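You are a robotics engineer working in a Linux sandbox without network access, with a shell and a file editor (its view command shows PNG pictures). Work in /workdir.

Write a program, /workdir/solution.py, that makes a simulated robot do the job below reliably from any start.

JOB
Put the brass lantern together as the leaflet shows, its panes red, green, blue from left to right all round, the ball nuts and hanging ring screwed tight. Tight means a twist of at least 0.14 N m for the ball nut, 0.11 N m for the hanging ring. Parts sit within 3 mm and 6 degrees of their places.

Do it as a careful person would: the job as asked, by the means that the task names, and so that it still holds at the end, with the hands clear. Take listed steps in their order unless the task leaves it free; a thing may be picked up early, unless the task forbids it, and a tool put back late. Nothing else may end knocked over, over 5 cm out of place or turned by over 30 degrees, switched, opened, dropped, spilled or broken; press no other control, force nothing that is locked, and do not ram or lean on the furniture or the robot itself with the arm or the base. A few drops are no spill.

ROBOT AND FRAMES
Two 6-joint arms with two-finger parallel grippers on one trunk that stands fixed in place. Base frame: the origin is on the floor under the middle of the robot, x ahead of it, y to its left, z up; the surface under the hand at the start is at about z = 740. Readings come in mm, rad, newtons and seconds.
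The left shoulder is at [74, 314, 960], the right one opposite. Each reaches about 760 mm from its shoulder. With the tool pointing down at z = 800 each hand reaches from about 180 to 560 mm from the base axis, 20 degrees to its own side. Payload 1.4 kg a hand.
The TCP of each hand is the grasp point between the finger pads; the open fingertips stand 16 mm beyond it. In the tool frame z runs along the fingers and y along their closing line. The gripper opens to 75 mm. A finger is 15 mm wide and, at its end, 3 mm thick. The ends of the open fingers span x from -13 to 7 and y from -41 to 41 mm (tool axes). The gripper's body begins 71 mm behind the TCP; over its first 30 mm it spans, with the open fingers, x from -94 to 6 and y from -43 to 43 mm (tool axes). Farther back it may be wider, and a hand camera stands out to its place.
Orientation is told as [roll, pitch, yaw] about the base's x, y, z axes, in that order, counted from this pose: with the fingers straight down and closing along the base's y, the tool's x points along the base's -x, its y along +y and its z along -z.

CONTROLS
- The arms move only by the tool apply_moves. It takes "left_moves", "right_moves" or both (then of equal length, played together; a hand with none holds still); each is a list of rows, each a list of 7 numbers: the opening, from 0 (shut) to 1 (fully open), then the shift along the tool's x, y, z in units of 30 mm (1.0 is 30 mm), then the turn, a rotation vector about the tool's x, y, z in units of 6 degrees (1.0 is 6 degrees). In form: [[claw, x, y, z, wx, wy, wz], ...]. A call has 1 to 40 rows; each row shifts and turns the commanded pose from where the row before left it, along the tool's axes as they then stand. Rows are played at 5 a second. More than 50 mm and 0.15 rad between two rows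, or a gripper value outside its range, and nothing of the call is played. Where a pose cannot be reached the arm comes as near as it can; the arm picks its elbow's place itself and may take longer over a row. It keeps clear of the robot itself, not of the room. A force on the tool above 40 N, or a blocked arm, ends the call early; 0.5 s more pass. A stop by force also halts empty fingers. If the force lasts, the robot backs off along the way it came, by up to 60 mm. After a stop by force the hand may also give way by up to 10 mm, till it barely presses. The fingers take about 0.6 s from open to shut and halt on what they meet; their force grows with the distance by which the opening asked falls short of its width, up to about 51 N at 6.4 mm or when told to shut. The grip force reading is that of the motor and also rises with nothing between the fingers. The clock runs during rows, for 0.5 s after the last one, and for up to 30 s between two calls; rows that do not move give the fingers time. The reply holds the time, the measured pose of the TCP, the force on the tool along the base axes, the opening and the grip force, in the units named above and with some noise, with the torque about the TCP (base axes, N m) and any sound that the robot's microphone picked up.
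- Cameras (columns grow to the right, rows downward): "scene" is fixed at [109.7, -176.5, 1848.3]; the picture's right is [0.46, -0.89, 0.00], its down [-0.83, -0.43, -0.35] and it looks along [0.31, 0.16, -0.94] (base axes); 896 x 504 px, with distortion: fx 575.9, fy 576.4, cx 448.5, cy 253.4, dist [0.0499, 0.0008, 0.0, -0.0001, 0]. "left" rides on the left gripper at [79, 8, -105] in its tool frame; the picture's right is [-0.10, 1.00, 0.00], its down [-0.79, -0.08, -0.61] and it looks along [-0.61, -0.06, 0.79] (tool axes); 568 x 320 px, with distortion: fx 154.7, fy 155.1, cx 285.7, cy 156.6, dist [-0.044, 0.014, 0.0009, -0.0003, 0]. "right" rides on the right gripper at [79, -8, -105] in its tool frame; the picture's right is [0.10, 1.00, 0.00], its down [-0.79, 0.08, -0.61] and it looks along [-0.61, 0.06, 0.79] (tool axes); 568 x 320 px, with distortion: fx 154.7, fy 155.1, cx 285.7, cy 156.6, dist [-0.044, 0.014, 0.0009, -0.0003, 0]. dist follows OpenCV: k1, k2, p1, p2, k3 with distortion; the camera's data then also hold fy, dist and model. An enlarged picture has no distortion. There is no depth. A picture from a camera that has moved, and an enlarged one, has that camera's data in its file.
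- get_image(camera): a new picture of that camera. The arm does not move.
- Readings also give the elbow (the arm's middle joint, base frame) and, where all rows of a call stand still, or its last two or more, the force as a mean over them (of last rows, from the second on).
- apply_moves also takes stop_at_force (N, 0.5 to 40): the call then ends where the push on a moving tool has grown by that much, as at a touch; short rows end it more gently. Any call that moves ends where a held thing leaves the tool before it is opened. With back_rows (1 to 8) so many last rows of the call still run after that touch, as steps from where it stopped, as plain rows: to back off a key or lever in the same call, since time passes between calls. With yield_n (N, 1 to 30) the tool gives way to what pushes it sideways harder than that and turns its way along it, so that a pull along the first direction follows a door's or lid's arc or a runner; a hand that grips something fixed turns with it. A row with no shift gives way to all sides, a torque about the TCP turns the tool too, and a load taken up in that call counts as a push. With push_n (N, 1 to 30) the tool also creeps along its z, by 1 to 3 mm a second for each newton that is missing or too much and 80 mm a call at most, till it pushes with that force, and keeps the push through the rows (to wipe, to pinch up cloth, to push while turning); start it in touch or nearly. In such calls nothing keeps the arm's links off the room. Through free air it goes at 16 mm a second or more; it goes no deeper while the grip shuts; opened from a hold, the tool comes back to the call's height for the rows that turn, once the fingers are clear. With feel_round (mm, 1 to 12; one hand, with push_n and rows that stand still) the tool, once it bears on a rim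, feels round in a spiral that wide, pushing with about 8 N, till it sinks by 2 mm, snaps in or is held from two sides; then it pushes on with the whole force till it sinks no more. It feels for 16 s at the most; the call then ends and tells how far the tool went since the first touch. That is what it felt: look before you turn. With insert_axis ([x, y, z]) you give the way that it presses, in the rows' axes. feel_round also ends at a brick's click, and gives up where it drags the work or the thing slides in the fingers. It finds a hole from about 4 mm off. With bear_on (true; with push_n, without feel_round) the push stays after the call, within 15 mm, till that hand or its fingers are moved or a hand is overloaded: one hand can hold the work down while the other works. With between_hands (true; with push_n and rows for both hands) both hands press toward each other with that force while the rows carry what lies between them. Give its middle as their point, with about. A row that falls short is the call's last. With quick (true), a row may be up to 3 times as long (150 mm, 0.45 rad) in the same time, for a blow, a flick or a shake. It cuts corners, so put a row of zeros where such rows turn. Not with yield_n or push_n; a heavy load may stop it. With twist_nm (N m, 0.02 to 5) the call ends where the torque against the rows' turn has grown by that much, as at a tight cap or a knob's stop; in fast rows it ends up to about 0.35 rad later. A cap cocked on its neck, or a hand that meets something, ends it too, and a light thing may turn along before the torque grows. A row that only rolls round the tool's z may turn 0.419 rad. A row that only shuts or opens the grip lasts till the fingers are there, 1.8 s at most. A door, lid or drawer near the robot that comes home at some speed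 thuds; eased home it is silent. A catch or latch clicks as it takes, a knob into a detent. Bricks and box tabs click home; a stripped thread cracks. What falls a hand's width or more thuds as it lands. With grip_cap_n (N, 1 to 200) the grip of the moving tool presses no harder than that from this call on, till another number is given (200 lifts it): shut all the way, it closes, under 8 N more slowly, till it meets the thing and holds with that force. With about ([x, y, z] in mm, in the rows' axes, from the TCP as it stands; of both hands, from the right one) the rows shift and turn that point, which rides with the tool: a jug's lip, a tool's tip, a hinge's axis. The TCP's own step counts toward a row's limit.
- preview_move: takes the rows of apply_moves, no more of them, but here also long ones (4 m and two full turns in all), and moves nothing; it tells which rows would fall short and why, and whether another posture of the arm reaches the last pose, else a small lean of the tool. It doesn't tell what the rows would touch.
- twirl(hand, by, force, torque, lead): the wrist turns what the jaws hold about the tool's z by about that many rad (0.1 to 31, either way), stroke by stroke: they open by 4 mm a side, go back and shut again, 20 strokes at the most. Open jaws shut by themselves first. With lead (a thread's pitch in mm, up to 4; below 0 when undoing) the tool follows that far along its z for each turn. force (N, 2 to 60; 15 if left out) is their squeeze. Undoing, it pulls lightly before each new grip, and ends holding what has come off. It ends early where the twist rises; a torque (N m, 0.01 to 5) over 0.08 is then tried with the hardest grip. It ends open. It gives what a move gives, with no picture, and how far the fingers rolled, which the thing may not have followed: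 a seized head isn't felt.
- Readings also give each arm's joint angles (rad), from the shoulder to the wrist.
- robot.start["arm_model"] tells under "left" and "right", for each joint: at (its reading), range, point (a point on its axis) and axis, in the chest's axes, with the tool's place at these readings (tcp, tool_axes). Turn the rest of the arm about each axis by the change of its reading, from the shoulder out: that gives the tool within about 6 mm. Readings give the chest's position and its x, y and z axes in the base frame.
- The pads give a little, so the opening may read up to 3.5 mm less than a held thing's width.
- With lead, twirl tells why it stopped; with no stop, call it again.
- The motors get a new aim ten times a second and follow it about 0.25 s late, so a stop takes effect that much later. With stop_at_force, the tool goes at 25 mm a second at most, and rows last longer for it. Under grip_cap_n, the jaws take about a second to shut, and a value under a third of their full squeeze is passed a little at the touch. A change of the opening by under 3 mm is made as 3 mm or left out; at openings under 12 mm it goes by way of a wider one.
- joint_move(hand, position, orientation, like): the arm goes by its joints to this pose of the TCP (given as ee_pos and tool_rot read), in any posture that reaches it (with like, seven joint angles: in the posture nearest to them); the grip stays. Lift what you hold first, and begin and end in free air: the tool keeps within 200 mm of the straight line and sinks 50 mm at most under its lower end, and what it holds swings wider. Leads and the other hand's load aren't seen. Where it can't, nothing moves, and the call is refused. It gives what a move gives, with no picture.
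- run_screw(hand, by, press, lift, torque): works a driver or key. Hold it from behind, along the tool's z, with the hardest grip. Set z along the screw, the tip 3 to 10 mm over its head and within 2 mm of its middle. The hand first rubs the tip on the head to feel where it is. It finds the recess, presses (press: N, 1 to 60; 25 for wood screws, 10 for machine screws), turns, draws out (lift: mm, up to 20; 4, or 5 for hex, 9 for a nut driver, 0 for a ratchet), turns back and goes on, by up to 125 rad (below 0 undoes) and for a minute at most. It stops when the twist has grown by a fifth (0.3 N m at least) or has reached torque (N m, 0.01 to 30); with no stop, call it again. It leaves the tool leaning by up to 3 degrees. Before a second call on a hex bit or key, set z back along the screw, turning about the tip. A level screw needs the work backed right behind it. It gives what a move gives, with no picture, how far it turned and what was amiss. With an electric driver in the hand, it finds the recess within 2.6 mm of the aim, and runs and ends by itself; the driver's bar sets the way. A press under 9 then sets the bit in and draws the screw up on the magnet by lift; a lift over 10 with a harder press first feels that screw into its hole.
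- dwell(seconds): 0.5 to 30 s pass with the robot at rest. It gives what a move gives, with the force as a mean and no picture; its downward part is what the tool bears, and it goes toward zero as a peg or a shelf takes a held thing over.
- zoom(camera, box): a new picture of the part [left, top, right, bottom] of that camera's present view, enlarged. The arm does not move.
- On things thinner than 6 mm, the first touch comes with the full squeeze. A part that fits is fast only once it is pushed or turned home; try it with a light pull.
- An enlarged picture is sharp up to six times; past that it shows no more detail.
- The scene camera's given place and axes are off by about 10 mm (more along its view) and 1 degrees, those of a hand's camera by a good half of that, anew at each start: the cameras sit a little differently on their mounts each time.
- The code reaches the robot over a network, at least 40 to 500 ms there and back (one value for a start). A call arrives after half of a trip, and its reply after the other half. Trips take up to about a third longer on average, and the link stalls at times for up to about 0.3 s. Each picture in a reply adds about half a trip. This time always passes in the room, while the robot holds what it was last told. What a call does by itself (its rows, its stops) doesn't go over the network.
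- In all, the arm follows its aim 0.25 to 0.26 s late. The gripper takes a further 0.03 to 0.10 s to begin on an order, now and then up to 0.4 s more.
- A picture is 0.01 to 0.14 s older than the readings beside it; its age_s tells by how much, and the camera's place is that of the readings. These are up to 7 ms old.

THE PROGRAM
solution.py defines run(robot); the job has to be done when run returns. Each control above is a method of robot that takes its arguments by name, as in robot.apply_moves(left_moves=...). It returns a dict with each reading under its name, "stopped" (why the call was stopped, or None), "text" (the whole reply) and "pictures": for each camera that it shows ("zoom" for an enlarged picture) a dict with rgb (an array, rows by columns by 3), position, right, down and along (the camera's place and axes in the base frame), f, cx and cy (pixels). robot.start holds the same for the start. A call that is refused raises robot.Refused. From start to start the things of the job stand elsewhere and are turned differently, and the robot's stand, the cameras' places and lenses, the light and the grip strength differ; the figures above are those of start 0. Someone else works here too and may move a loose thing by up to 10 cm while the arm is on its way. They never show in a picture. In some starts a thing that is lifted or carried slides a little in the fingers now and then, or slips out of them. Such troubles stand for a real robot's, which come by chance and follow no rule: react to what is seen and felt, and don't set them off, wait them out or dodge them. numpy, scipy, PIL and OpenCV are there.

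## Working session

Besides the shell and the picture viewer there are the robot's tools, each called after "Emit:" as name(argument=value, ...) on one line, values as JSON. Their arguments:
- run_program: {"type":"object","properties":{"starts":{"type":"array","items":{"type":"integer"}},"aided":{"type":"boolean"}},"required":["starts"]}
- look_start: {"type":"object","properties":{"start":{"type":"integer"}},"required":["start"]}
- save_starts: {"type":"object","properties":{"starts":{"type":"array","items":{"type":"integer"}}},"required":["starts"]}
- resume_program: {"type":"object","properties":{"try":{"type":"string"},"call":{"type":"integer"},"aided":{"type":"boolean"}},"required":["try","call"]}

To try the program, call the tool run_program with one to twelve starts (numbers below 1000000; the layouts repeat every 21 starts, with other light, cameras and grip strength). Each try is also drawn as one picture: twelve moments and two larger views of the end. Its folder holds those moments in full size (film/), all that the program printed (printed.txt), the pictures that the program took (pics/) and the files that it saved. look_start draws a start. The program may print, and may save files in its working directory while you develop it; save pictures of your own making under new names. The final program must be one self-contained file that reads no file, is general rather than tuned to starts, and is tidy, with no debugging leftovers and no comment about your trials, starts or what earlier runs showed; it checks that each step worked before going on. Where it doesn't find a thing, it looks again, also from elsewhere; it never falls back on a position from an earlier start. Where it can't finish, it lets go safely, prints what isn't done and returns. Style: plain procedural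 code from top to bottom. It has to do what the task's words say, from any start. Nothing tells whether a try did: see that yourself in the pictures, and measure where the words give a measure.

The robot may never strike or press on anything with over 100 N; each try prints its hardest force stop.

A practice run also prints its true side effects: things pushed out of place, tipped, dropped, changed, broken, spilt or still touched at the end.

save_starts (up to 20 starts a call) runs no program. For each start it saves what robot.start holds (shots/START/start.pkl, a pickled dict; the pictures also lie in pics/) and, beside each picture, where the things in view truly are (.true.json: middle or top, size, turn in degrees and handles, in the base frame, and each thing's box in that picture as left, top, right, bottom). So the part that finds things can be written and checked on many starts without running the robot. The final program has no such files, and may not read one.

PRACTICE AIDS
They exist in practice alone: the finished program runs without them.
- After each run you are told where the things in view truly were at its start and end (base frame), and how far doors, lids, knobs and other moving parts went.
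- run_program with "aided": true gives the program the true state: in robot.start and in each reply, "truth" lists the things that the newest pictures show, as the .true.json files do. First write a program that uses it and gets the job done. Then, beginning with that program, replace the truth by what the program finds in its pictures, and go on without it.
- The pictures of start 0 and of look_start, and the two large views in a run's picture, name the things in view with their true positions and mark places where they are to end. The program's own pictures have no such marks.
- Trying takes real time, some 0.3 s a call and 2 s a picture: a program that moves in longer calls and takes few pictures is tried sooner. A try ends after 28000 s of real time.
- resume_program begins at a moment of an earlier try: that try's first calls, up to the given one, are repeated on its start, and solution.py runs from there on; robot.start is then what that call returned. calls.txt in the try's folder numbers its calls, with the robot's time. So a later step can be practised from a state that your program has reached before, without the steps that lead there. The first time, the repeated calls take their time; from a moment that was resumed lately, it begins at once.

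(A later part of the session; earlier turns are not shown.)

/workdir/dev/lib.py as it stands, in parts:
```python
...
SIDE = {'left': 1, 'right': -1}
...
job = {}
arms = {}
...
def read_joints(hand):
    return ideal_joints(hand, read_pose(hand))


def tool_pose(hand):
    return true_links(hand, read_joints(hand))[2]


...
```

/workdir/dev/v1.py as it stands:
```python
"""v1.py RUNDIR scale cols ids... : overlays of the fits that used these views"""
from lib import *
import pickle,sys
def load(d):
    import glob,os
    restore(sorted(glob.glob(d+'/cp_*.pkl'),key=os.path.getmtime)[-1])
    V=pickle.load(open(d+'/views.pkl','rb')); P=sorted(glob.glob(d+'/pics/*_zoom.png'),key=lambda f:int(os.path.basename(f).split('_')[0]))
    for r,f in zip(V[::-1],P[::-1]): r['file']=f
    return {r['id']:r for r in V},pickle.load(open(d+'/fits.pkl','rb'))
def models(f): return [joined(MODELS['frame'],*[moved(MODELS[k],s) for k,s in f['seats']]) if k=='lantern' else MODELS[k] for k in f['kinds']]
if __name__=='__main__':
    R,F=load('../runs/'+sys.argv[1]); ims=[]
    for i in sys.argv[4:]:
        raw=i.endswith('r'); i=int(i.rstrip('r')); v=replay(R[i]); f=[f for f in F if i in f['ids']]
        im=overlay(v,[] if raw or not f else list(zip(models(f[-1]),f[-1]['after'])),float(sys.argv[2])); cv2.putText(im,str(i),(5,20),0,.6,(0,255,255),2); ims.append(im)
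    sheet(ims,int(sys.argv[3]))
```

```bash
cd /workdir; for s in 2 22 24 28 29 31 35 36; do echo "== $s"; sed -n '1,/checkpoint 1cup/p' runs/016_start$s/printed.txt | cut -c1-200 | head -40; done
```

```text
== 2
[59 152s r185 c34] grasp r frame gap 24.0 59 nudge 1.0 0.2 0.5 fit -0.1 -0.6 0.4 0.1 -0.2 -0.0 p40
[66 170s r204 c36] pulled [-243.    0.    0.] [ 347.9 -106.   740. ] tilt 0.0 yaw 5.6
[74 187s r218 c37] grasp r frame gap 24.0 65 nudge -1.7 -0.3 -0.5 fit -1.3 0.4 0.3 0.0 0.8 0.1 p12
   ! apply_moves stopped in row 3 (right hand): the force on the tool passed its limit at 40 N (the readings are from after the stop); the commanded pose is now the measured one []
[76 191s r222 c37] failed: glide right from pull_frame
[81 198s r230 c38] pulled [-63.   0.   0.] [339.8 -97.9 740. ] tilt 0.0 yaw 8.2
[91 220s r249 c39] grasp l frame gap 24.0 64 nudge 0.7 0.2 -1.4 fit -0.5 -0.2 0.2 0.2 0.4 -0.1 p35
[98 240s r269 c41] pulled [-55. 208.   0.] [318.1 110.1 740. ] tilt 0.0 yaw -18.8
[106 259s r283 c42] grasp l frame gap 24.0 66 nudge -1.6 -0.4 1.4 fit 0.5 -3.2 -1.8 0.2 0.2 -0.8 p46
[114 276s r299 c44] pulled [-33.  -0.   0.] [302.1 119.1 740. ] tilt 0.0 yaw -4.3
[136 329s r345 c50] located cup 452.6 -213.8 761.3 t1 off 4 64/60 
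[143 344s r358 c50] grasp r cup gap 27.8 61 nudge 0.4 1.5 0.3 fit -0.1 -0.2 0.2 -0.3 -0.7 -0.0 p16
[151 361s r374 c51] CUP 12 -1 37 z-lag -0.4 gap 27.8 | gap 28.0 rim -2.5 0.6 7.2 pitch -14.7 roll -0.9 sc 57/52 | then 28.0
[155 366s r378 c51] located cup 453.0 -214.0 761.8 t2 off 2 62/59 
[162 382s r388 c52] grasp r cup gap 26.5 62 nudge -0.4 2.0 -0.5 fit -0.7 0.1 0.7 0.1 0.1 0.0 p15
[170 394s r398 c52] CUP 12 -1 32 z-lag -0.5 gap 26.5 | gap 26.5 rim -2.0 0.2 5.9 pitch -13.0 roll 0.3 sc 57/52 | then 26.5
[174 400s r403 c52] located cup 451.5 -213.0 761.5 t1 off 1 60/59 
[183 417s r414 c52] grasp r cup gap 25.5 60 nudge -0.0 1.5 -0.0 fit -0.7 -0.3 0.5 -0.1 -0.0 0.0 p16
[191 431s r424 c52] CUP 15 -1 34 z-lag -0.3 gap 25.5 | gap 25.5 rim -3.9 0.5 4.6 pitch -13.1 roll -0.2 sc 57/50 | then 25.5
[195 436s r429 c53] located cup 451.2 -213.1 761.7 t1 off 1 62/60 
[202 452s r440 c53] grasp r cup gap 28.8 60 nudge 0.5 1.1 0.8 fit -0.5 0.0 0.6 -0.4 -0.0 0.0 p16
[210 464s r452 c53] CUP 9 -1 34 z-lag -1.3 gap 28.8 | gap 28.8 rim -1.0 0.3 9.0 pitch -12.5 roll 0.4 sc 56/50 | then 28.8
[210 464s r452 c53] checkpoint 1cup
== 22
[60 165s r208 c34] grasp r frame gap 24.2 64 nudge -0.6 0.6 1.3 fit 0.3 1.3 -0.9 0.1 0.0 0.4 p29
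   ! apply_moves stopped in row 17 (right hand): the force on the tool passed its limit at 40 N (the readings are from after the stop); the commanded pose is now the measured one []
[61 169s r212 c34] failed: glide right from pull_frame
[66 180s r225 c37] pulled [-243.    0.    0.] [492.4   2.5 740. ] tilt 0.0 yaw 54.3
[75 196s r238 c37] grasp r frame gap 24.0 63 nudge -0.0 -0.1 -0.5 fit 0.7 -0.1 -0.3 0.1 -0.1 0.1 p34
[82 215s r263 c39] pulled [-207.    0.    0.] [370.3 -36.6 740. ] tilt 0.0 yaw 60.0
[91 236s r280 c40] grasp l frame gap 24.0 67 nudge 1.8 -0.1 0.4 fit -0.5 0.4 0.1 0.3 0.3 0.4 p18
[98 251s r297 c41] pulled [-85.   0.   0.] [292.6 -44.4 740. ] tilt 0.0 yaw 63.9
[108 267s r310 c42] grasp l frame gap 24.2 67 nudge -0.5 -0.8 0.2 fit -0.4 1.0 0.8 0.4 0.3 -0.3 p52
[115 282s r329 c44] pulled [ -8. 154.   0.] [333.3 103.9 740. ] tilt 0.0 yaw 41.4
[123 299s r342 c45] grasp l frame gap 24.0 65 nudge -1.4 -0.0 -1.6 fit -0.2 1.1 0.5 0.2 0.1 -0.6 p45
[129 311s r355 c46] pulled [-48.   6.   0.] [305.7 125.8 740. ] tilt 0.0 yaw 64.8
[138 330s r371 c47] grasp r frame gap 24.2 64 nudge -0.6 0.7 0.3 fit -0.7 0.2 2.5 0.5 -0.1 -0.2 p58
[145 344s r385 c49] pulled [-21. -16.   0.] [293.2 112.8 740. ] tilt 0.0 yaw 52.3
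[167 407s r437 c55] located cup 437.6 -135.9 761.6 t1 off 19 59/57 
[173 422s r447 c56] grasp r cup gap 26.2 58 nudge -0.2 2.6 -0.8 fit -0.5 -0.1 0.7 -0.2 -0.5 -0.0 p15
[181 438s r460 c56] CUP 15 -1 34 z-lag 0.7 gap 26.2 | gap 26.5 rim -3.1 0.5 5.5 pitch -15.1 roll 0.9 sc 57/50 | then 26.5
[185 443s r464 c56] located cup 439.4 -134.9 761.9 t1 off 3 61/57 
[192 458s r476 c56] grasp r cup gap 28.8 58 nudge -0.3 1.5 -0.4 fit -0.1 -0.1 0.1 -0.1 0.1 -0.0 p16
[200 474s r492 c57] CUP 9 -1 34 z-lag -0.4 gap 28.8 | gap 29.5 rim 0.4 -0.1 9.0 pitch -9.8 roll 0.5 sc 57/55 | then 29.5
[204 480s r497 c57] located cup 440.6 -133.7 761.6 t1 off 2 62/57 
[210 495s r510 c57] grasp r cup gap 32.2 59 nudge -0.5 1.0 -0.8 fit -1.2 -0.4 1.4 -0.6 -0.0 -0.0 p15
[218 508s r523 c58] CUP 6 1 37 z-lag 0.9 gap 32.2 | gap 32.2 rim 0.4 0.1 13.9 pitch -15.4 roll -0.5 sc 56/52 | then 32.2
[222 514s r528 c58] located cup 437.7 -131.5 761.7 t1 off 2 63/56 
[229 529s r540 c58] grasp r cup gap 31.0 58 nudge -0.3 1.0 -0.4 fit -0.4 -0.3 0.6 -0.3 -0.2 -0.0 p16
[237 542s r554 c58] CUP 9 -1 37 z-lag 0.5 gap 31.0 | gap 31.0 rim 0.4 -0.1 9.8 pitch -12.8 roll 0.9 sc 55/53 | then 31.0
[237 542s r554 c58] checkpoint 1cup
== 24
[57 142s r190 c35] grasp r frame gap 24.1 64 nudge 1.1 -0.5 -1.3 fit -0.3 0.0 -0.0 0.1 0.2 -0.1 p29
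   ! apply_moves stopped in row 27 (right hand): the held thing left the tool; the commanded pose is now the measured one []
[58 149s r196 c35] failed: glide right from pull_frame
[63 157s r206 c36] pulled [-234.    0.    0.] [414.8 -71.3 740. ] tilt 0.0 yaw -4.2
[71 173s r221 c37] grasp l frame gap 24.1 58 nudge -0.9 -1.2 3.8 fit 0.2 -4.5 -0.3 -3.2 -0.1 -0.4 p43
[78 186s r235 c39] pulled [-130.    0.    0.] [353.  -41.9 740. ] tilt 0.0 yaw -26.8
[87 202s r250 c40] grasp l frame gap 24.1 61 nudge -3.0 0.0 0.2 fit 0.5 -1.5 -0.5 -0.2 0.0 -0.1 p57
[97 218s r268 c42] pulled [-68.   0.   0.] [301.6 -33.5 740. ] tilt 0.0 yaw -49.5
   ! apply_moves stopped in row 4 (left hand): the arm was blocked (forearm on something outside); the commanded pose is now the measured one []
[106 237s r288 c43] failed: glide left from grasp
[107 238s r289 c43] grasp l frame gap 24.6 60 nudge -3.9 1.1 -0.3 fit -1.3 -0.9 1.1 -0.8 0.6 -0.5 p58
   ! apply_moves stopped in row 5 (left hand): the held thing left the tool; the commanded pose is now the measured one []
[108 240s r292 c43] failed: glide left from pull_frame
[113 248s r303 c44] pulled [-17. 144.   0.] [302.9 -30.3 740. ] tilt 0.0 yaw -49.8
[123 264s r326 c45] grasp l frame gap 24.4 60 nudge 2.4 -2.0 0.5 fit -0.5 0.2 2.8 -0.6 0.1 -0.6 p58
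   ! apply_moves stopped in row 7 (left hand): the arm was blocked (hand on something outside); the commanded pose is now the measured one []
[124 266s r329 c45] failed: glide left from pull_frame
   ! apply_moves stopped in row 1 (left hand): the arm was blocked (hand on something outside); the commanded pose is now the measured one []
   ! apply_moves stopped in row 7 (left hand): the arm was blocked (hand on something outside); the commanded pose is now the measured one []
[127 272s r337 c45] failed: glide left from let_go
   ! apply_moves stopped in row 3 (left hand): the arm was blocked (hand on something outside); the commanded pose is now the measured one []
[128 274s r340 c46] failed: travel left from take_viewpoint
   ! apply_moves stopped in row 3 (left hand): the arm was blocked (hand on something outside); the commanded pose is now the measured one []
[129 275s r342 c46] failed: travel left from take_viewpoint
   ! apply_moves stopped in row 4 (left hand): the arm was blocked (hand on something outside); the commanded pose is now the measured one []
[130 278s r345 c46] failed: travel left from take_viewpoint
   ! apply_moves stopped in row 4 (left hand): the arm was blocked (hand on something outside); the commanded pose is now the measured one []
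[131 279s r347 c46] failed: travel left from take_viewpoint
[131 279s r347 c46] failed: take_viewpoint left from sight_frame
   ~ heard: thud
[133 281s r352 c47] pulled [-18. 140.   0.] [314.4  -3.3 740. ] tilt 0.0 yaw -40.6
   ! apply_moves stopped in row 11 (left hand): the force on the tool passed its limit at 49 N (the readings are from after the stop); the commanded pose is now the measured one []
[136 289s r358 c48] failed: travel left from grasp
[136 289s r358 c48] GRASP FAILED l frame gap 42.8 59 nudge 2.4 -2.0 0.5 fit -0.2 -0.3 -0.4 -0.2 0.1 -0.0 p70
[138 291s r364 c49] pulled [-29. 113.   0.] [314.5  -2.2 740. ] tilt 0.0 yaw -39.9
[168 363s r427 c57] located cup 345.0 -160.3 753.1 t0 off 52 58/60 SEARCHED
[175 378s r438 c57] grasp r cup gap 31.5 58 nudge 0.4 1.1 0.7 fit 0.3 0.1 -0.2 0.1 -1.0 -0.0 p16
[183 394s r454 c58] CUP 6 1 37 z-lag -0.2 gap 31.5 | gap 31.5 rim -0.5 -0.4 13.0 pitch -15.5 roll -0.8 sc 53/27 | then 31.5
[187 399s r459 c59] located cup 341.2 -160.5 753.2 t1 off 5 57/58 
[194 413s r468 c59] grasp r cup gap 30.4 56 nudge -0.1 0.5 -0.0 fit -0.1 0.0 0.3 -0.2 -0.3 0.0 p16
== 28
[57 131s r178 c32] grasp r frame gap 24.1 56 nudge 0.6 -0.2 -0.9 fit -0.6 -1.4 0.8 -0.2 0.1 -0.1 p40
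   ! apply_moves stopped in row 4 (right hand): the held thing left the tool; the commanded pose is now the measured one []
[59 139s r188 c32] failed: glide right from pull_frame
[64 146s r196 c34] pulled [-249.    0.    0.] [343.6  31.9 740. ] tilt 0.0 yaw 5.6
[72 160s r209 c34] grasp l frame gap 24.1 67 nudge 1.1 -0.1 0.2 fit -0.6 -0.5 0.4 -0.4 0.4 0.3 p24
[78 171s r220 c36] pulled [-59.  78.   0.] [340.5 104.7 740. ] tilt 0.0 yaw 2.0
[86 186s r232 c37] grasp r frame gap 24.1 64 nudge 1.2 0.9 0.0 fit -0.4 0.3 0.9 0.0 0.6 -0.3 p12
[94 201s r250 c39] pulled [-56.   5.   0.] [287.7 117.  740. ] tilt 0.0 yaw -4.1
[116 253s r302 c45] located cup 463.7 -76.8 761.9 t1 off 7 57/57 
[124 267s r314 c45] grasp r cup gap 26.3 56 nudge -0.5 2.0 -0.4 fit 0.4 -0.0 0.0 -0.3 -0.5 -0.0 p16
[132 279s r325 c45] CUP 15 -1 34 z-lag 1.2 gap 26.3 | gap 26.3 rim -1.5 0.6 3.5 pitch -14.0 roll 2.0 sc 55/43 | then 26.3
[136 284s r330 c45] located cup 464.1 -75.9 761.4 t1 off 1 59/58 
[144 299s r342 c45] grasp r cup gap 29.4 56 nudge -0.4 2.0 -0.4 fit -0.5 -0.4 0.9 -0.5 -0.3 -0.0 p16
[152 309s r355 c45] CUP 9 -1 34 z-lag 1.2 gap 29.4 | gap 29.4 rim -0.4 0.5 9.9 pitch -11.7 roll 1.0 sc 53/52 | then 29.4
[156 315s r360 c46] located cup 464.4 -74.9 761.8 t1 off 1 59/57 
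[163 328s r372 c46] grasp r cup gap 32.2 57 nudge 0.1 2.0 -0.1 fit -0.6 0.0 0.5 -0.2 -0.0 -0.0 p16
[171 340s r385 c46] CUP 6 1 37 z-lag 1.3 gap 32.2 | gap 37.5 rim -3.5 0.9 13.5 pitch -21.1 roll -5.9 sc 10/35 | then 37.5
[175 345s r390 c47] located cup 460.2 -54.4 761.5 t1 off 19 59/61 
[183 359s r402 c47] grasp r cup gap 29.7 56 nudge -0.5 0.9 -0.4 fit -0.4 -0.2 0.2 -0.3 -0.3 0.0 p15
[191 372s r415 c47] CUP 9 -1 37 z-lag 1.5 gap 29.7 | gap 30.2 rim 0.2 0.7 10.6 pitch -12.3 roll -2.7 sc 56/57 | then 37.0
[191 372s r415 c47] checkpoint 1cup
== 29
[60 134s r177 c34] grasp r frame gap 24.1 62 nudge 0.5 0.0 0.0 fit -0.4 -1.0 0.2 0.0 0.0 -0.3 p41
[67 149s r194 c36] pulled [-234.    0.    0.] [372.7 -24.3 740. ] tilt 0.0 yaw 36.6
[76 168s r211 c37] grasp l frame gap 24.1 67 nudge -2.5 -0.1 0.3 fit -0.6 -0.7 -0.0 -0.1 0.1 -0.3 p57
[83 182s r225 c39] pulled [-88.   0.   0.] [324.3   5.1 740. ] tilt 0.0 yaw 19.0
[93 197s r244 c40] grasp l frame gap 24.1 67 nudge -0.9 -1.2 0.5 fit 0.1 -0.5 -0.0 -0.2 -0.0 -0.2 p58
[99 209s r258 c42] pulled [-39. 105.   0.] [320.7 108.8 740. ] tilt 0.0 yaw -9.7
[107 223s r269 c43] grasp l frame gap 24.1 66 nudge -1.7 2.3 -1.3 fit -0.5 0.2 2.0 0.2 0.5 -0.0 p12
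   ! apply_moves stopped in row 4 (left hand): the force on the tool passed its limit at 41 N (the readings are from after the stop); the commanded pose is now the measured one []
[110 228s r275 c43] failed: glide left from pull_frame
[115 236s r284 c45] pulled [-36.   1.   0.] [308.1  93.9 740. ] tilt 0.0 yaw -26.5
[125 254s r296 c46] grasp l frame gap 24.1 66 nudge -1.0 1.4 -0.5 fit -0.8 0.1 1.2 -0.2 0.3 0.3 p57
[131 262s r305 c48] pulled [-23.  16.   0.] [295.9 116.8 740. ] tilt 0.0 yaw -16.4
[153 310s r353 c54] located cup 451.5 -126.7 763.4 t0 off 7 57/58 
[159 318s r359 c54] grasp r cup gap 30.5 59 nudge -0.3 0.5 -0.4 fit 0.7 0.1 -0.3 -0.4 -0.8 -0.0 p16
[167 331s r369 c55] CUP 9 -1 34 z-lag 1.5 gap 30.5 | gap 34.2 rim -1.7 -1.1 7.7 pitch -19.0 roll -0.0 sc 35/40 | then 34.2
[171 335s r373 c55] located cup 451.5 -130.2 761.7 t1 off 4 60/59 
[179 345s r381 c55] grasp r cup gap 37.0 58 nudge 0.1 2.0 -0.1 fit -0.6 -0.1 0.9 -0.1 0.0 -0.0 p15
[187 356s r389 c55] CUP 6 1 37 z-lag 3.9 gap 37.0 | gap 37.0 rim 1.4 -2.2 8.6 pitch -19.4 roll -0.2 sc 30/43 | then 37.0
[191 361s r394 c56] located cup 444.7 -129.9 762.0 t1 off 7 60/58 
[199 375s r405 c56] grasp r cup gap 30.5 58 nudge -0.3 1.5 -0.5 fit -0.4 0.0 0.7 -0.1 -0.1 -0.0 p15
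[207 385s r414 c56] CUP 9 -1 37 z-lag 0.7 gap 30.5 | gap 30.8 rim -0.9 0.4 9.5 pitch -10.1 roll 0.3 sc 54/25 | then 30.8
[211 389s r418 c56] located cup 442.9 -131.3 761.7 t1 off 3 59/61 
[218 402s r428 c57] grasp r cup gap 29.7 59 nudge 0.1 2.0 -0.1 fit -0.7 -0.1 0.6 -0.3 -0.1 -0.0 p16
[226 412s r439 c57] CUP 12 -1 37 z-lag 0.2 gap 29.7 | gap 30.2 rim -1.0 0.4 8.0 pitch -10.2 roll -0.4 sc 55/52 | then 30.2
[226 412s r439 c57] checkpoint 1cup
== 31
[60 126s r182 c33] grasp r frame gap 24.1 60 nudge -0.9 1.6 -0.9 fit 0.5 0.5 2.3 0.2 -0.1 0.2 p12
[68 149s r205 c35] pulled [-220.    0.    0.] [ 337.1 -111.8  740. ] tilt 0.0 yaw 85.3
[76 165s r218 c36] grasp l frame gap 24.2 66 nudge -0.1 -0.2 1.5 fit -2.0 -0.2 -0.9 -0.0 0.2 0.2 p46
[82 177s r232 c37] pulled [-48. 222.   0.] [293.2 112.8 740. ] tilt 0.0 yaw 87.5
[104 225s r277 c43] located cup 481.5 -231.2 761.2 t1 off 6 55/59 
[113 239s r289 c43] grasp r cup gap 29.8 55 nudge 0.3 2.1 0.7 fit -0.3 0.1 0.7 0.0 -0.5 0.0 p15
[121 253s r303 c44] CUP 9 -1 37 z-lag 1.1 gap 29.8 | gap 30.0 rim -0.4 0.4 11.0 pitch -12.8 roll -1.2 sc 54/55 | then 36.6
[125 258s r307 c44] located cup 488.0 -229.8 761.7 t1 off 7 59/57 
[132 272s r319 c44] grasp r cup gap 29.7 57 nudge -0.4 1.1 -0.8 fit -1.0 -0.2 0.9 -0.7 0.2 0.0 p16
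[140 282s r329 c45] CUP 12 -1 37 z-lag 1.3 gap 29.7 | gap 30.2 rim -0.6 0.1 7.5 pitch -10.4 roll -0.5 sc 53/52 | then 30.2
[144 287s r333 c45] located cup 489.2 -230.7 761.9 t1 off 3 58/58 
[153 302s r348 c45] grasp r cup gap 27.4 57 nudge -0.1 2.0 -0.1 fit -0.5 0.1 0.2 0.2 0.1 0.0 p16
[161 312s r357 c45] CUP 12 -1 32 z-lag 0.2 gap 27.4 | gap 27.5 rim -1.4 0.3 6.3 pitch -13.7 roll 0.7 sc 55/54 | then 27.5
[165 316s r361 c46] located cup 489.0 -227.8 761.5 t1 off 1 58/61 
[171 328s r370 c46] grasp r cup gap 26.5 55 nudge 0.4 -0.4 0.4 fit -0.7 -0.0 0.6 0.1 0.1 0.0 p15
[179 338s r379 c46] CUP 15 -1 34 z-lag 0.2 gap 26.5 | gap 26.9 rim -1.5 0.6 4.9 pitch -15.1 roll 1.9 sc 57/51 | then 26.9
[179 338s r379 c46] checkpoint 1cup
== 35
[58 138s r183 c34] grasp r frame gap 24.2 67 nudge 0.5 0.0 0.0 fit 0.0 -0.6 0.3 0.0 0.0 -0.1 p29
[66 155s r203 c36] pulled [-232.    0.    0.] [311.1 -97.5 740. ] tilt 0.0 yaw 49.8
[75 175s r218 c37] grasp l frame gap 24.2 62 nudge 2.3 1.2 -1.3 fit -0.5 -0.0 0.3 0.2 0.2 0.1 p33
[82 189s r233 c38] pulled [-26. 208.   0.] [283.7 114.5 740. ] tilt 0.0 yaw 49.6
[104 243s r283 c44] located cup 539.6 -342.2 761.8 t1 off 3 60/61 
[112 255s r292 c44] grasp r cup gap 30.0 61 nudge -0.3 0.5 -0.4 fit -0.5 -0.0 0.9 -0.1 0.0 -0.0 p16
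[120 271s r309 c44] CUP 9 -1 34 z-lag -0.5 gap 30.0 | gap 30.0 rim -1.1 0.5 9.4 pitch -13.2 roll -0.8 sc 55/51 | then 30.0
[124 276s r314 c45] located cup 539.3 -340.9 762.0 t2 off 1 59/61 
[133 291s r326 c45] grasp r cup gap 32.0 59 nudge 0.0 0.0 0.0 fit -1.2 0.2 1.2 -0.2 0.3 -0.0 p15
[141 303s r339 c45] CUP 6 1 37 z-lag 0.1 gap 32.0 | gap 32.0 rim 0.0 0.2 13.5 pitch -14.2 roll 1.2 sc 54/52 | then 32.0
[145 308s r344 c45] located cup 534.3 -340.5 762.1 t2 off 4 56/62 
[152 320s r355 c45] grasp r cup gap 30.4 61 nudge 0.0 0.0 0.0 fit -0.8 -0.1 0.7 -0.4 0.2 -0.0 p16
[160 332s r366 c46] CUP 9 -1 37 z-lag -0.2 gap 30.4 | gap 30.8 rim -0.8 0.4 9.8 pitch -12.4 roll -0.5 sc 54/48 | then 30.8
[164 337s r370 c46] located cup 533.5 -339.1 762.5 t1 off 1 56/59 
[173 352s r383 c46] grasp r cup gap 30.0 61 nudge -0.5 -1.6 -0.7 fit -0.3 -0.0 0.3 -0.4 -0.3 0.0 p16
[181 364s r393 c46] CUP 12 -1 37 z-lag 1.8 gap 30.0 | gap 30.0 rim -1.0 0.4 8.4 pitch -12.7 roll -0.1 sc 56/48 | then 30.0
[181 364s r393 c46] checkpoint 1cup
== 36
[57 135s r201 c39] grasp r frame gap 24.1 56 nudge 0.0 -0.1 -0.5 fit -0.3 -1.3 0.4 -0.1 0.0 -0.1 p40
[64 151s r219 c41] pulled [-243.    0.    0.] [ 345.8 -113.2  740. ] tilt 0.0 yaw 6.0
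[74 168s r232 c42] grasp r frame gap 24.1 62 nudge -1.0 -0.3 -0.2 fit -0.5 -0.0 0.6 0.1 0.6 -0.0 p12
   ! apply_moves stopped in row 3 (right hand): the force on the tool passed its limit at 43 N (the readings are from after the stop); the commanded pose is now the measured one []
[76 171s r237 c42] failed: glide right from pull_frame
[81 177s r245 c44] pulled [-61.   0.   0.] [ 340.1 -110.   740. ] tilt 0.0 yaw 5.5
[89 193s r256 c44] grasp l frame gap 24.1 64 nudge 1.1 -0.1 0.2 fit -0.0 -0.2 -0.1 -0.0 0.3 -0.1 p18
[95 206s r274 c46] pulled [-55. 220.   0.] [341. 106. 740.] tilt 0.0 yaw 3.0
[105 224s r291 c47] grasp r frame gap 24.1 64 nudge -3.0 0.4 -1.2 fit -0.8 0.2 1.9 0.3 0.7 0.1 p12
[112 238s r306 c48] pulled [-56.   4.   0.] [294.9 115.5 740. ] tilt 0.0 yaw -4.1
[134 292s r354 c55] located cup 397.7 -211.1 759.2 t15 off 30 56/61 
[141 306s r366 c55] grasp r cup gap 32.2 59 nudge -0.5 1.5 -0.9 fit -0.3 -0.5 0.4 -1.3 -0.5 0.0 p30
[149 318s r382 c55] CUP 6 1 37 z-lag 1.0 gap 32.2 | gap 32.2 rim -0.9 0.4 13.6 pitch -14.4 roll -0.4 sc 56/53 | then 32.2
[153 323s r387 c55] located cup 392.7 -209.2 758.6 t13 off 4 58/60 
[160 336s r399 c56] grasp r cup gap 31.3 56 nudge -0.4 -0.0 -0.9 fit -0.0 0.1 0.3 -0.5 -0.2 -0.0 p27
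[168 346s r410 c56] CUP 9 -1 37 z-lag 1.7 gap 31.3 | gap 31.3 rim -1.9 0.7 12.5 pitch -14.6 roll 0.0 sc 56/55 | then 31.3
[172 352s r415 c56] located cup 391.0 -209.6 759.1 t12 off 2 56/57 
[179 365s r427 c56] grasp r cup gap 29.0 55 nudge -0.4 1.9 -0.6 fit 0.1 -0.2 -0.2 -0.2 -0.2 -0.0 p27
[187 375s r436 c56] CUP 12 -1 37 z-lag -0.1 gap 29.0 | gap 29.0 rim -2.1 0.4 8.9 pitch -12.6 roll -0.2 sc 57/57 | then 29.3
[191 381s r442 c57] located cup 392.1 -208.4 757.9 t13 off 2 55/58 
[199 390s r448 c57] grasp r cup gap 28.4 55 nudge -0.2 1.0 -0.5 fit -0.4 -0.3 0.3 -0.7 -0.2 0.0 p27
[207 400s r457 c57] CUP 12 -1 32 z-lag 0.1 gap 28.4 | gap 28.4 rim -2.2 0.5 7.6 pitch -14.2 roll -0.7 sc 58/57 | then 28.4
[207 400s r457 c57] checkpoint 1cup
```

```bash
cd /workdir; python3 - <<'E'
import json,glob,numpy as np
for s in range(20):
    f=glob.glob('shots/%d/pics/*scene*.true.json'%s)
    d=json.load(open(f[0]))
    if isinstance(d,dict): d=d.get('things',d)
    g=lambda n:[t for t in d if t['name']==n]
    fr=g('lantern frame')[0]; P=np.array([t['centre'] for t in g('lantern pane')]); b=g('lantern parts board')
    print(s,'frame',fr['centre'][:2],fr['yaw'],'panes x',P[:,0].min(),P[:,0].max(),'y',P[:,1].min(),P[:,1].max(),'yaw',g('lantern pane')[0]['yaw'],'board',[(t['centre'][:2],t['yaw']) for t in b],'cup',g('candle cup')[0]['centre'][:2], set(t['name'] for t in d)-{'lantern frame','lantern pane','lantern parts board','candle cup','ball nut','hanging ring','crown plate','lantern dome','lantern candle'})
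E
```

```text
0 frame [530.0, 30.0] -90.0 panes x 455.0 535.0 y 190.0 360.0 yaw -90.0 board [([495.0, -280.0], -90.0)] cup [476.0, -120.0] set()
1 frame [530.0, 30.0] -90.0 panes x 455.0 535.0 y 190.0 360.0 yaw -90.0 board [([495.0, -280.0], -90.0)] cup [452.0, -120.0] set()
2 frame [530.0, -70.0] -90.0 panes x 455.0 535.0 y 90.0 260.0 yaw -90.0 board [([500.0, -376.0], -89.0)] cup [454.0, -217.0] set()
3 frame [530.0, -20.0] -90.0 panes x 455.0 535.0 y 140.0 310.0 yaw -90.0 board [([495.0, -330.0], -90.0)] cup [405.0, -144.0] set()
4 frame [530.0, -20.0] -90.0 panes x 455.0 535.0 y 140.0 310.0 yaw -90.0 board [([496.0, -333.0], -88.0)] cup [436.0, -176.0] set()
5 frame [530.0, -20.0] -90.0 panes x 455.0 535.0 y 140.0 310.0 yaw -90.0 board [([498.0, -330.0], -94.0)] cup [465.0, -168.0] set()
6 frame [530.0, -20.0] -90.0 panes x 455.0 535.0 y 140.0 310.0 yaw -90.0 board [([495.0, -330.0], -90.0)] cup [422.0, -145.0] set()
7 frame [530.0, 80.0] -90.0 panes x 455.0 535.0 y 240.0 410.0 yaw -90.0 board [([511.0, -226.0], -89.0)] cup [465.0, -67.0] set()
8 frame [530.0, 30.0] -90.0 panes x 455.0 535.0 y 190.0 360.0 yaw -90.0 board [([510.0, -286.0], -89.0)] cup [464.0, -126.0] set()
9 frame [530.0, 30.0] -90.0 panes x 455.0 535.0 y 190.0 360.0 yaw -90.0 board [([488.0, -275.0], -90.0)] cup [425.0, -112.0] set()
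10 frame [519.0, -67.0] -21.0 panes x 505.0 585.0 y 90.0 260.0 yaw -90.0 board [] cup [492.0, -230.0] {'pane rack board'}
11 frame [530.0, -70.0] -90.0 panes x 455.0 535.0 y 90.0 260.0 yaw -90.0 board [([512.0, -378.0], -89.0)] cup [433.0, -197.0] set()
12 frame [530.0, -120.0] -90.0 panes x 455.0 535.0 y 40.0 210.0 yaw -90.0 board [([495.0, -430.0], -90.0)] cup [444.0, -245.0] set()
13 frame [525.0, 14.0] 92.0 panes x 455.0 535.0 y 190.0 360.0 yaw -90.0 board [([493.0, -288.0], -87.0)] cup [442.0, -130.0] set()
14 frame [530.0, -70.0] -90.0 panes x 455.0 535.0 y 90.0 260.0 yaw -90.0 board [] cup [554.0, -337.0] {'pane rack board'}
15 frame [530.0, -70.0] -90.0 panes x 455.0 535.0 y 90.0 260.0 yaw -90.0 board [([495.0, -380.0], -90.0)] cup [427.0, -192.0] set()
16 frame [530.0, -20.0] -90.0 panes x 455.0 535.0 y 140.0 310.0 yaw -90.0 board [([495.0, -330.0], -90.0)] cup [467.0, -174.0] set()
17 frame [530.0, -20.0] -90.0 panes x 455.0 535.0 y 140.0 310.0 yaw -90.0 board [([505.0, -326.0], -90.0)] cup [436.0, -152.0] set()
18 frame [530.0, 30.0] -90.0 panes x 455.0 535.0 y 190.0 360.0 yaw -90.0 board [([495.0, -280.0], -90.0)] cup [439.0, -107.0] set()
19 frame [530.0, -120.0] -90.0 panes x 455.0 535.0 y 40.0 210.0 yaw -90.0 board [([491.0, -435.0], -92.0)] cup [453.0, -274.0] set()
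```

```bash
cd /workdir; sed -n 55,80p runs/016_start2/calls.txt | cut -c1-300; ls runs; grep -l -i "mass\|weigh\|pull" runs/*/printed.txt | head -20
```

```text
55 146.8 s apply_moves
56 147.8 s apply_moves
57 148.8 s apply_moves
58 150.6 s apply_moves
59 152.4 s apply_moves
60 159.2 s apply_moves
61 160.8 s apply_moves
62 162.6 s apply_moves
63 163.9 s apply_moves
64 166.3 s apply_moves
65 169.6 s apply_moves
66 169.9 s zoom
67 173.1 s apply_moves
68 174.1 s apply_moves
69 181.0 s apply_moves
70 181.3 s zoom
71 183.1 s apply_moves
72 184.2 s apply_moves
73 186.0 s apply_moves
74 187.2 s apply_moves
75 190.0 s apply_moves
76 191.3 s apply_moves
77 192.4 s apply_moves
78 193.6 s apply_moves
79 195.6 s apply_moves
80 198.3 s apply_moves
002_start0
003_start0
004_start0
004_start2
005_start2
006_start2
007_start2
008_start10
008_start2
009_start0
009_start2
010_start0
010_start2
010_start3
010_start5
011_start2
011_start5
012_start0
013_start5
014_start0
014_start2
015_start2
015_start24
016_start2
016_start22
016_start24
016_start28
016_start29
016_start31
016_start35
016_start36
runs/010_start0/printed.txt
runs/010_start2/printed.txt
runs/010_start3/printed.txt
runs/010_start5/printed.txt
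runs/014_start0/printed.txt
runs/014_start2/printed.txt
runs/015_start2/printed.txt
runs/015_start24/printed.txt
runs/016_start2/printed.txt
runs/016_start22/printed.txt
runs/016_start24/printed.txt
runs/016_start28/printed.txt
runs/016_start29/printed.txt
runs/016_start31/printed.txt
runs/016_start35/printed.txt
runs/016_start36/printed.txt
```

```bash
cd /workdir/dev; for f in e1 e2 e3 e4 e5 e6 e7 e8 e9; do echo "#### $f"; head -c 700 $f.py; echo; done | head -150
```

```text
#### e1
def run(robot):
    d=Dev(robot);rng=np.random.default_rng(1)
    tr={t['name']:t for t in robot.start['truth']};F=np.array(tr['lantern frame']['centre'])
    try:
        for h in SIDE:
            for v in (1,.7,.4,0,1):
                d.grip(h,v);d.pic(h,[170,100,400,230],'finger');
                if v in(0,1):d.pic(h,None,'finger')
        for h in SIDE:
            n=0;home=d.cmd[h]
            while n<22:
                X=F+[0,150*SIDE[h],-20];az=rng.uniform(-2,2);el=rng.uniform(-1.1,.1);ro=rng.uniform(-.5,.5);dist=rng.uniform(250,380)
                T=look_pose(h,X,dist,az,el,ro);q=ik(h,T)
                if not ok(q,.05):continue
                q0=ik(h,d.cmd[h]);bad=False
      
#### e2
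CAL={'left':([-0.08,0.86,-0.02,4.07,-1.32,-0.66],[15.73,3.64,-0.31,0.28,-0.72,0.01]),'right':([-0.12,-0.01,0.47,-2.78,-0.77,-0.33],[-10.5,-2.74,1.3,-0.02,-0.27,-0.01])}
def BB(h):
    x=np.array(CAL[h][1]);B=pose([60,300*SIDE[h],960]);return B@pose(x[:3],rot(np.radians(x[3:])))@inv(B)
def toread(h,T):
    q=ik(h,inv(BB(h))@T)
    if q is None:return None
    q=q-np.radians(CAL[h][0])
    return fk(h,q) if ok(q,.02) else None
def run(robot):
    d=Dev(robot);rng=np.random.default_rng(1)
    TT=robot.start['truth'];home={h:d.cmd[h] for h in SIDE}
    HP=[[0,41,16],[0,-41,16],[-94,43,-71],[-94,-43,-71],[100,0,-105]]
    def zt(h,X,rad,tag):
        q=ik(h,d.read(h))+np.radians(CAL[h][0]);Tt=BB(
#### e3
def run(robot):
    d=Dev(robot);out=[]
    def prev(h,T):
        D=inv(d.cmd[h])@T
        r=robot.preview_move(**{h+'_moves':[[1.,*map(float,D[:3,3]/30),*map(float,rotvec(D[:3,:3])/np.radians(6))]]})
        return r
    h='left'
    d.jgo(h,pose([330,150,950],rpy(0,0,0)))
    for i,(p,R) in enumerate([([240,0,827],rpy(0,-.97,-.4)),([330,0,827],rpy(0,-.97,-.4)),([240,100,810],rpy(0,-.45,0)),([240,0,810],rpy(0,-.45,0)),([200,0,900],rpy(0,0,0)),([150,0,900],rpy(0,0,0))]):
        r=prev(h,pose(p,R));print(p,ik(h,pose(p,R)),r['text'][:600]);
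        if i==0:print(r.keys())
    # small steps
    T0=pose([320,100,960],rpy(0,0,0));d.jgo(h,T0)
    def rec(tag):out.append((tag,ik(h,d.cmd[h]),d.q(
#### e4
def run(robot):
    d=Dev(robot);out=[];rng=np.random.default_rng(0)
    h='left'
    d.jgo(h,pose([350,200,950],rpy(0,0,0)))
    for i in range(20000):
        if len(out)>=450:break
        T=pose([rng.uniform(120,380),rng.uniform(-150,350),rng.uniform(760,1000)],rot([rng.uniform(-.7,.7),0,0])@rot([0,rng.uniform(-1.3,.4),0])@rpy(0,0,rng.uniform(-3.14,3.14)))
        q=ik(h,T)
        if not ok(q,.08):continue
        c=chain(h,q)
        if min(x[0,3] for x in c[3:])>200 and app(T,[85,0,-118])[0]>180:continue
        D=inv(d.cmd[h])@T
        r=robot.preview_move(**{h+'_moves':[[1.,*map(float,D[:3,3]/30),*map(float,rotvec(D[:3,:3])/np.radians(6))]]})
        out.append((q,r['text']))
    p
#### e5
_m = match
def match(views, part, *a, **k):
    r = _m(views, part, *a, **k); DEV['vs'] = views; DEV.setdefault('sc', []).append('%s %.2f' % (part['kind'], r[1])); return r
def run(robot):
    try:
        set_up(robot); find_frame()
        for hand in SIDE:
            sight_frame(hand, 7); park(hand)
        checkpoint('cal')
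        find_parts()
        checkpoint('survey')
    finally:
        save_views(); print(DEV.get('sc')); 
        T = {(t['name'], tuple(t['centre'])): t for v in DEV['views'] for t in v['truth']}; print(versus(list(T.values())))
        sheet([overlay(v, [(MODELS[p['kind']], p['pose']) for p in job['parts']]) for v in DEV['vs']], 3, 'survey.jpg')

#### e6
_screw = screw
def screw(hand, part, seat, height):
    _screw(hand, part, seat, height); say('twirl:', job['readings']['text'])
def run(robot):
    try:
        set_up(robot); get_ready(); checkpoint('ready')
        for h in SIDE: print(h, np.degrees(arms[h]['errors'][:6]), arms[h]['errors'][6:9], arms[h]['errors'][12:15])
        s = DEV['start']
        if s == 0:
            cup = install_next('cup', shift(z=FLOOR)); install_next('candle', cup @ shift(z=3)); install_next('crown', shift(z=POST_TOP))
        if s == 2: fit_panes()
        if s == 5:
            install_next('crown', shift(z=POST_TOP)); install_next('nut', STUDS[0] @ shift(z=POST_TOP + 8))
        if s == 3:
            pa
#### e7
def run(robot):
    set_up(robot); job['room'] = []; hand = 'left'; rnd = np.random.default_rng(1)
    base = shift(320, 200, 980) @ spin(Z, -0.5) @ DOWN
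    travel(hand, base); q0 = joints_for(hand, base)
    up = (joints_for(hand, shift(z=1) @ base) - q0)
    band = np.array([.25, .35, .45, .45, .3, .3]) * DEG
    def S0(q):
        a = q + 6 * up + (0.005, 0, 0, 0, 0.012, 0.012); return [a, a, (a + q) / 2, q, q, q]
    def S1(q):
        d = np.array([.8, -1.2, -2.0, 2.0, 1, 1]) * DEG; return [q + d * s for s in (.5, 1, 1, .75, .52, .35, .22, .12, .05, 0, 0, 0)]
    def S2(q):
        return [q + band * s * np.array([1, 1, -1, 1, 1, 1]) for s in (2, 2, -1.8, -1.8, 1.5, 1.5, -1.2, -1.2, .9
#### e8
def run(robot):
    try:
        restore('/workdir/runs/010_start0/cp_ready.pkl', robot)
        park('left'); set_fingers('right', 45)
        ims = []
        for k, yaw in enumerate((0, 1.57, -1.4)):
            T = shift(300, -130, 880) @ spin(Z, yaw) @ DOWN
            print(travel('right', T))
            mid = (T @ shift(0, 0, -80))[:3, 3]
            for side in ((0, 1, 0.05), (0.7, 0.8, 0.3))[:1 + (k == 0)]:
                if take_viewpoint('left', mid, 260, side, 0.15, margin=10):
                    v = snap('left', mid, 125); v['T'] = tool_pose('right'); ims.append(v)
            park('left')
        _pk.dump([{k: v[k] for k in ('rgb', 'camera', 'lens', 'T')} for v in ims], open
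#### e9
def tr(name, near):
    ts = [t for t in DEV['truth'] if t['name'] == NAMES[name]]
    t = min(ts, key=lambda t: norm(np.array(t['centre']) - near)) if ts else {}
    return {k: t.get(k) for k in ('centre', 'yaw', 'tilt')}
def screw(hand, part, seat, place):
    checkpoint('screw'); say('sweep', np.degrees(sweep(hand, place, 5)))
    first, span = sweep(hand, place, 5); span = min(span - 0.1, 3.5); first -= 0.05
    yaw = heading_of((inv(place) @ tool_pose(hand) @ DOWN)[:3, 0]); yaw = first - (first - yaw) % (2 * PI); h = height_over(hand, place); W = WIDTH[part['kind']]
    squeeze = 15; tight = 0
    for stroke in range(16):
        if stroke or yaw < first - 1:
            set_fingers(han
```

```bash
cd /workdir; grep -i -n -A6 "pull" runs/010_start0/printed.txt | head -40 | cut -c1-250; for d in 004_start0 004_start2 005_start2 006_start2; do echo == $d; head -c 1200 runs/$d/printed.txt; done; ls runs/016_start22/film; cat runs/016_start22/calls.txt | sed -n 58,70p
```

```text
3:[93 187s r211 c26] pulled [-249.    0.    0.] [356.1  -5.7 740. ] tilt 0.0 yaw 78.7
4-[102 201s r222 c27] grasp right frame True gap 24.1 sc [0.63 0.63] moved [ 2.1  0.6 -0.6  0.3  0.   0. ] pitch 52
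5:[108 216s r237 c28] pulled [-71.   0.   0.] [303.3 -10.6 740. ] tilt 0.0 yaw 68.6
6-[116 231s r249 c29] grasp left frame True gap 24.1 sc [0.68 0.68] moved [-0.4 -2.6  0.1  0.4  0.2 -0.1] pitch 17
7:[122 244s r263 c30] pulled [-18. 171.   0.] [316.3 155.1 740. ] tilt 0.0 yaw 46.7
8-[130 260s r279 c31] grasp left frame True gap 24.1 sc [0.64 0.64] moved [-3.5 -0.8 -0.3  0.2 -0.1 -0.7] pitch 40
9:[136 270s r290 c32] pulled [-31.   5.   0.] [292.9 166.9 740. ] tilt 0.0 yaw 63.4
10-[154 311s r328 c37] checkpoint ready
11-left [-0.37  0.46 -0.08  0.08  0.8  -1.45] [ 0.68 -0.85 -1.43] [1.55 3.11 0.4 ]
12-right [-0.26 -0.14  0.81 -2.45 -2.28 -0.53] [-0.68  0.85  1.31] [ 1.44  1.93 -0.87]
13-[154 311s r328 c37] checkpoint 1cup
14-[157 315s r331 c37] located cup [ 480.  -116.   749.3] tilt 0.7 yaw 3.7 sc 0.62
15-[166 326s r339 c37] grasp right cup True gap 44.6 sc [0.57 0.6 ] moved [-0.1  1.8  0.7 -0.5 -0.4  0. ] pitch 27
== 004_start0
== 004_start2
left [0.3  0.4  1.38 1.01 1.5  1.54] [ 0.   -0.01  0.03 -0.01  0.   -0.  ] [-3.22  0.48 -1.02]
left [0.6  0.19 1.77 0.6  1.79 0.09] [-0.    0.   -0.    0.01 -0.    0.  ] [-0.62 -0.17 -1.29]
left [ 0.05  0.31  1.64  0.79  0.93 -0.75] [-0.  0.  0.  0.  0. -0.] [-0.41  0.68 -1.45]
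left [ 0.77 -0.07  1.99  0.61  2.02  0.68] [ 0.  0.  0.  0.  0. -0.] [-0.89  0.99 -1.3 ]
left [0.77 0.47 1.37 1.   2.15 1.2 ] [-0.   -0.    0.   -0.   -0.01 -0.01] [0.71 0.27 0.34]
left [0.86 0.55 1.09 1.34 2.18 1.71] [ 0.   -0.    0.01 -0.01 -0.   -0.01] [ 0.09 -0.46 -1.82]
left [ 0.22  0.78  0.8   1.31  1.21 -0.07] [ 0.   -0.01  0.02 -0.01  0.01  0.  ] [-0.53  0.06 -0.06]
left [ 0.43  0.41  1.12  1.3   1.48 -1.41] [ 0.  0. -0.  0.  0.  0.] [-0.52 -0.73 -0.84]
left [ 0.38  0.4   1.36  0.97  1.41 -0.47] [ 0.   -0.    0.01 -0.    0.01 -0.  ] [-0.94 -0.32 -1.11]
left [1.   0.35 1.54 1.01 2.35 1.34] [ 0.  0. -0.  0. -0. -0.] [-0.45 -0.47 -1.25]
left [0.57 0.4  1.36 0.96 1.79 0.49] [ 0.    0.   -0.01 -0.    0.01  0.01] [ 1.66 -1.74  0.94]
left [0.39 0.52 1.06 1.2  1.5  0.14] [ 0.   -0.02  0.03 -0.02  0.    0.01] [-0.29  0.07 -1.34]
left [ 0.15  0.32  1.64  0.76  1.03 -0.9 ] [ 0.   -0.    0.    0.    0.01  0.01] == 005_start2
[-2.8, 3.8, 0.5]
24.0 50.0 [1.2, -1.39, 0.91]
lift [2.68, -1.73, -12.0] [-0.2, -0.16, -0.01] [ -8.82   6.89 -18.41]
{'name': 'lantern frame', 'centre': [518.0, -61.0, 821.0], 'size': [160.0, 139.0, 157.0], 'yaw': -90.0, 'tilt': 2, 'foot_top_z': [739.0, 903.0]}
[8.1, -3.1, -5.4]
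{'name': 'lantern frame', 'centre': [380.0, -57.0, 818.0], 'size': [160.0, 139.0, 157.0], 'yaw': -87.0, 'tilt': 0, 'foot_top_z': [740.0, 897.0]}
[1.0, -7.7, -6.0]
{'name': 'lantern frame', 'centre': [352.0, -15.0, 818.0], 'size': [160.0, 139.0, 157.0], 'yaw': -106.0, 'tilt': 0, 'foot_top_z': [740.0, 897.0]}
== 006_start2
[240, 0, 827] [ 1.28  0.2   2.57 -0.38  2.26  0.6 ] left hand would fall short: row 1 (row 1: the arm would meet the robot's body; short by 41.0 mm and 0.209 rad; no clear posture reaches the last pose from here; it does with the tool turned by [0.209, 0.489, 0.0] rad about the base axes)
dict_keys(['stopped', 'text', 'left hand would fall short', 'pictures'])
[330, 0, 827] [ 0.99  0.32  2.45 -0.51  2.05  0.37] every row is in reach
[240, 100, 810] [0.94 0.09 2.47 0.3  1.93 0.89] every row is in reach
[240, 0, 810] [1.11 0.38 2.08 0.47 1.97 1.07] every row is in reach
[200, 0, 900] [1.02 0.34 1.74 1.06 1.57 1.02] every row is in reach
[150, 0, 900] [1.15 0.26 1.85 1.03 1.57 1.15] every row is in reach
t: 142.7
left_ee_pos: [309.5, 122.2, 916.9]
left_tool_rot: [0.049, -0.038, 0.147]
left_wrist_force: [3.0, -0.9, 0.1]
left_mean force: [3.25, -1.5, 0.33]
left_moment: [0.02, -0.01, 0.01]
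left_grip_width: 75.0
left_finger_force: 0.0
left_joint angles: [0.56, 0.283, 0.0, 1.747, 1.114, 1.634, 0.709]
left_elbow: [139.0, 250.2, 1212.9]
right_ee_pos: [264.2, -453.7, 1010.1]
right_tool_rot: [-0.011, -0.002, -0.004]
right_wrist_force: [0.1, 0.0, -0.4]
right_mean force: [-0.29, -0.21, 0.08]
rig00_0s.png
01_25s.png
02_75s.png
03_101s.png
04_151s.png
05_215s.png
06_272s.png
07_380s.png
08_480s.png
09_593s.png
10_813s.png
11_901s.png
58 161.8 s apply_moves
59 163.7 s apply_moves
60 165.0 s apply_moves
61 169.2 s apply_moves
62 170.2 s apply_moves
63 171.5 s apply_moves
64 173.6 s apply_moves
65 179.6 s apply_moves
66 180.0 s zoom
67 183.1 s apply_moves
68 184.1 s apply_moves
69 188.5 s apply_moves
70 188.8 s zoom
```

```bash
cd /workdir/dev; rm -f /tmp/a.png; python3 v1.py 016_start22 0.8 3 56r 66r 71r 82r 87r 98r 104r 115r 119r
```

```text
Traceback (most recent call last):
  File "/workdir/dev/v1.py", line 12, in <module>
    R,F=load('../runs/'+sys.argv[1]); ims=[]
        ~~~~^^^^^^^^^^^^^^^^^^^^^^^^
  File "/workdir/dev/v1.py", line 7, in load
    V=pickle.load(open(d+'/views.pkl','rb')); P=sorted(glob.glob(d+'/pics/*_zoom.png'),key=lambda f:int(os.path.basename(f).split('_')[0]))
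                  ~~~~^^^^^^^^^^^^^^^^^^^^^
FileNotFoundError: [Errno 2] No such file or directory: '../runs/016_start22/views.pkl'
```

```bash
cd /workdir; sed -n '/checkpoint 1cup/,$p' runs/016_start2/printed.txt | cut -c1-200 | head -24; cd dev; cat > t31.py <<'E'
from v1 import *
R,F=load('../runs/016_start2')
for i in sorted(R):
    if 222<=i<=245:
        r=R[i]; job['readings']=r['readings']
        for h in SIDE: arms[h]['errors']=r['errors'][h]
        print(i,r['hand'],read_joints('right'),np.array(r['readings']['right_joint angles']),tool_pose('right')[:3,3],r['readings']['right_wrist_force'],r['readings']['right_moment'])
print(np.degrees(arms['right']['errors'][:6]))
E
python3 t31.py
```

```text
[210 464s r452 c53] checkpoint 1cup
[215 475s r460 c54] located cup 451.2 -211.7 762.1 t1 off 1 59/60 
[224 492s r472 c54] grasp r cup gap 30.0 60 nudge -0.6 0.0 -0.8 fit -0.3 0.1 0.1 -0.5 -0.4 0.0 p15
[247 524s r509 c56] steer grip change 2.4 -0.2 -1.2 -0.0 0.0 0.0 FAILED
     230 -9.9 1.8 124.4 -1.5 -0.6 0.0 | 68/67/51/52 
     233 -15.7 -0.4 117.4 -1.6 1.0 0.1 | 68/67/55/51 
     236 -15.7 -1.4 116.5 -1.6 -0.0 0.2 | 68/68/55/49 
     239 -23.5 -2.2 110.9 -1.8 1.9 0.2 | 68/67/56/50 
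     242 -21.6 -2.4 111.2 -2.2 1.4 0.2 | 69/68/55/51 
     245 -22.1 -1.4 114.1 -0.7 0.6 -0.1 | 69/67/58/48 
[248 526s r511 c56] failed: set_in right from install
[274 563s r556 c59] steer grip change 1.2 0.2 -0.4 0.0 0.0 0.0 FAILED
     257 -15.3 0.7 112.0 -0.9 -1.7 0.5 | 68/69/54/55 
     260 -16.6 1.3 118.2 -0.6 -2.4 0.5 | 68/69/54/56 
     263 -17.5 -0.1 117.7 -0.7 -2.4 -0.1 | 69/68/54/55 
     266 -20.9 -1.3 115.2 -0.7 -1.6 -0.1 | 69/69/55/52 
     269 -19.7 -1.7 113.2 -0.8 -1.9 -0.1 | 70/68/55/57 
     272 -19.4 -2.1 115.2 -0.7 -2.1 -0.1 | 69/68/54/56 
[275 565s r558 c59] failed: set_in right from install
[301 599s r600 c62] steer grip change -1.3 -0.6 1.1 0.0 0.0 -0.0 FAILED
     284 -12.6 1.2 121.5 -0.5 -4.6 -0.0 | 68/69/54/52 
     287 -12.3 -0.3 125.1 -4.3 -0.8 0.1 | 67/69/53/55 
     290 -14.5 -1.0 121.1 -1.6 1.0 -0.0 | 67/69/52/57 
     293 -15.9 -0.7 115.3 -0.4 -3.5 -0.1 | 69/69/56/51 
230 right [1.02 0.86 0.8  1.3  1.58 0.07] [1.02 0.86 0.   0.8  1.3  1.58 0.07] [295.35 110.93 925.22] [-3.1, -3.6, -1.1] [-0.01, 0.01, -0.01]
231 left [1.02 0.86 0.8  1.3  1.58 0.07] [1.02 0.86 0.   0.8  1.3  1.58 0.07] [295.35 110.93 925.22] [-3.1, -3.6, -1.1] [-0.01, 0.01, -0.01]
233 right [1.02 0.9  0.77 1.35 1.59 0.07] [1.02 0.9  0.   0.77 1.34 1.59 0.07] [293.93 105.58 917.68] [-6.2, -10.7, -3.5] [0.04, -0.02, 0.0]
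234 left [1.02 0.9  0.77 1.35 1.59 0.07] [1.02 0.9  0.   0.77 1.34 1.59 0.07] [293.93 105.58 917.68] [-6.2, -10.7, -3.5] [0.04, -0.02, 0.0]
236 right [1.02 0.87 0.81 1.32 1.59 0.06] [1.02 0.87 0.   0.81 1.32 1.59 0.06] [294.42 104.66 917.88] [3.0, 4.3, 0.2] [0.0, 0.0, -0.04]
237 left [1.02 0.87 0.81 1.32 1.59 0.06] [1.02 0.87 0.   0.81 1.32 1.59 0.06] [294.42 104.66 917.88] [3.0, 4.3, 0.2] [0.0, 0.0, -0.04]
239 right [1.02 0.88 0.82 1.33 1.59 0.06] [1.02 0.88 0.   0.82 1.33 1.59 0.06] [291.29  99.17 912.06] [3.1, 5.7, -0.2] [-0.05, 0.01, -0.02]
240 left [1.02 0.88 0.82 1.33 1.59 0.06] [1.02 0.88 0.   0.82 1.33 1.59 0.06] [291.29  99.17 912.06] [3.1, 5.7, -0.2] [-0.05, 0.01, -0.02]
242 right [1.02 0.88 0.82 1.32 1.59 0.06] [1.02 0.88 0.   0.82 1.33 1.59 0.06] [291.86 100.79 912.74] [6.1, 9.7, 1.8] [-0.06, 0.08, -0.01]
243 left [1.02 0.88 0.82 1.32 1.59 0.06] [1.02 0.88 0.   0.82 1.33 1.59 0.06] [291.86 100.79 912.74] [6.1, 9.7, 1.8] [-0.06, 0.08, -0.01]
245 right [1.02 0.87 0.82 1.33 1.59 0.07] [1.02 0.87 0.   0.82 1.33 1.59 0.07] [291.18  99.79 914.75] [-6.5, -8.9, -3.4] [0.06, -0.06, 0.0]
[ 0.49  0.06  0.41 -2.74 -0.74 -0.44]
```

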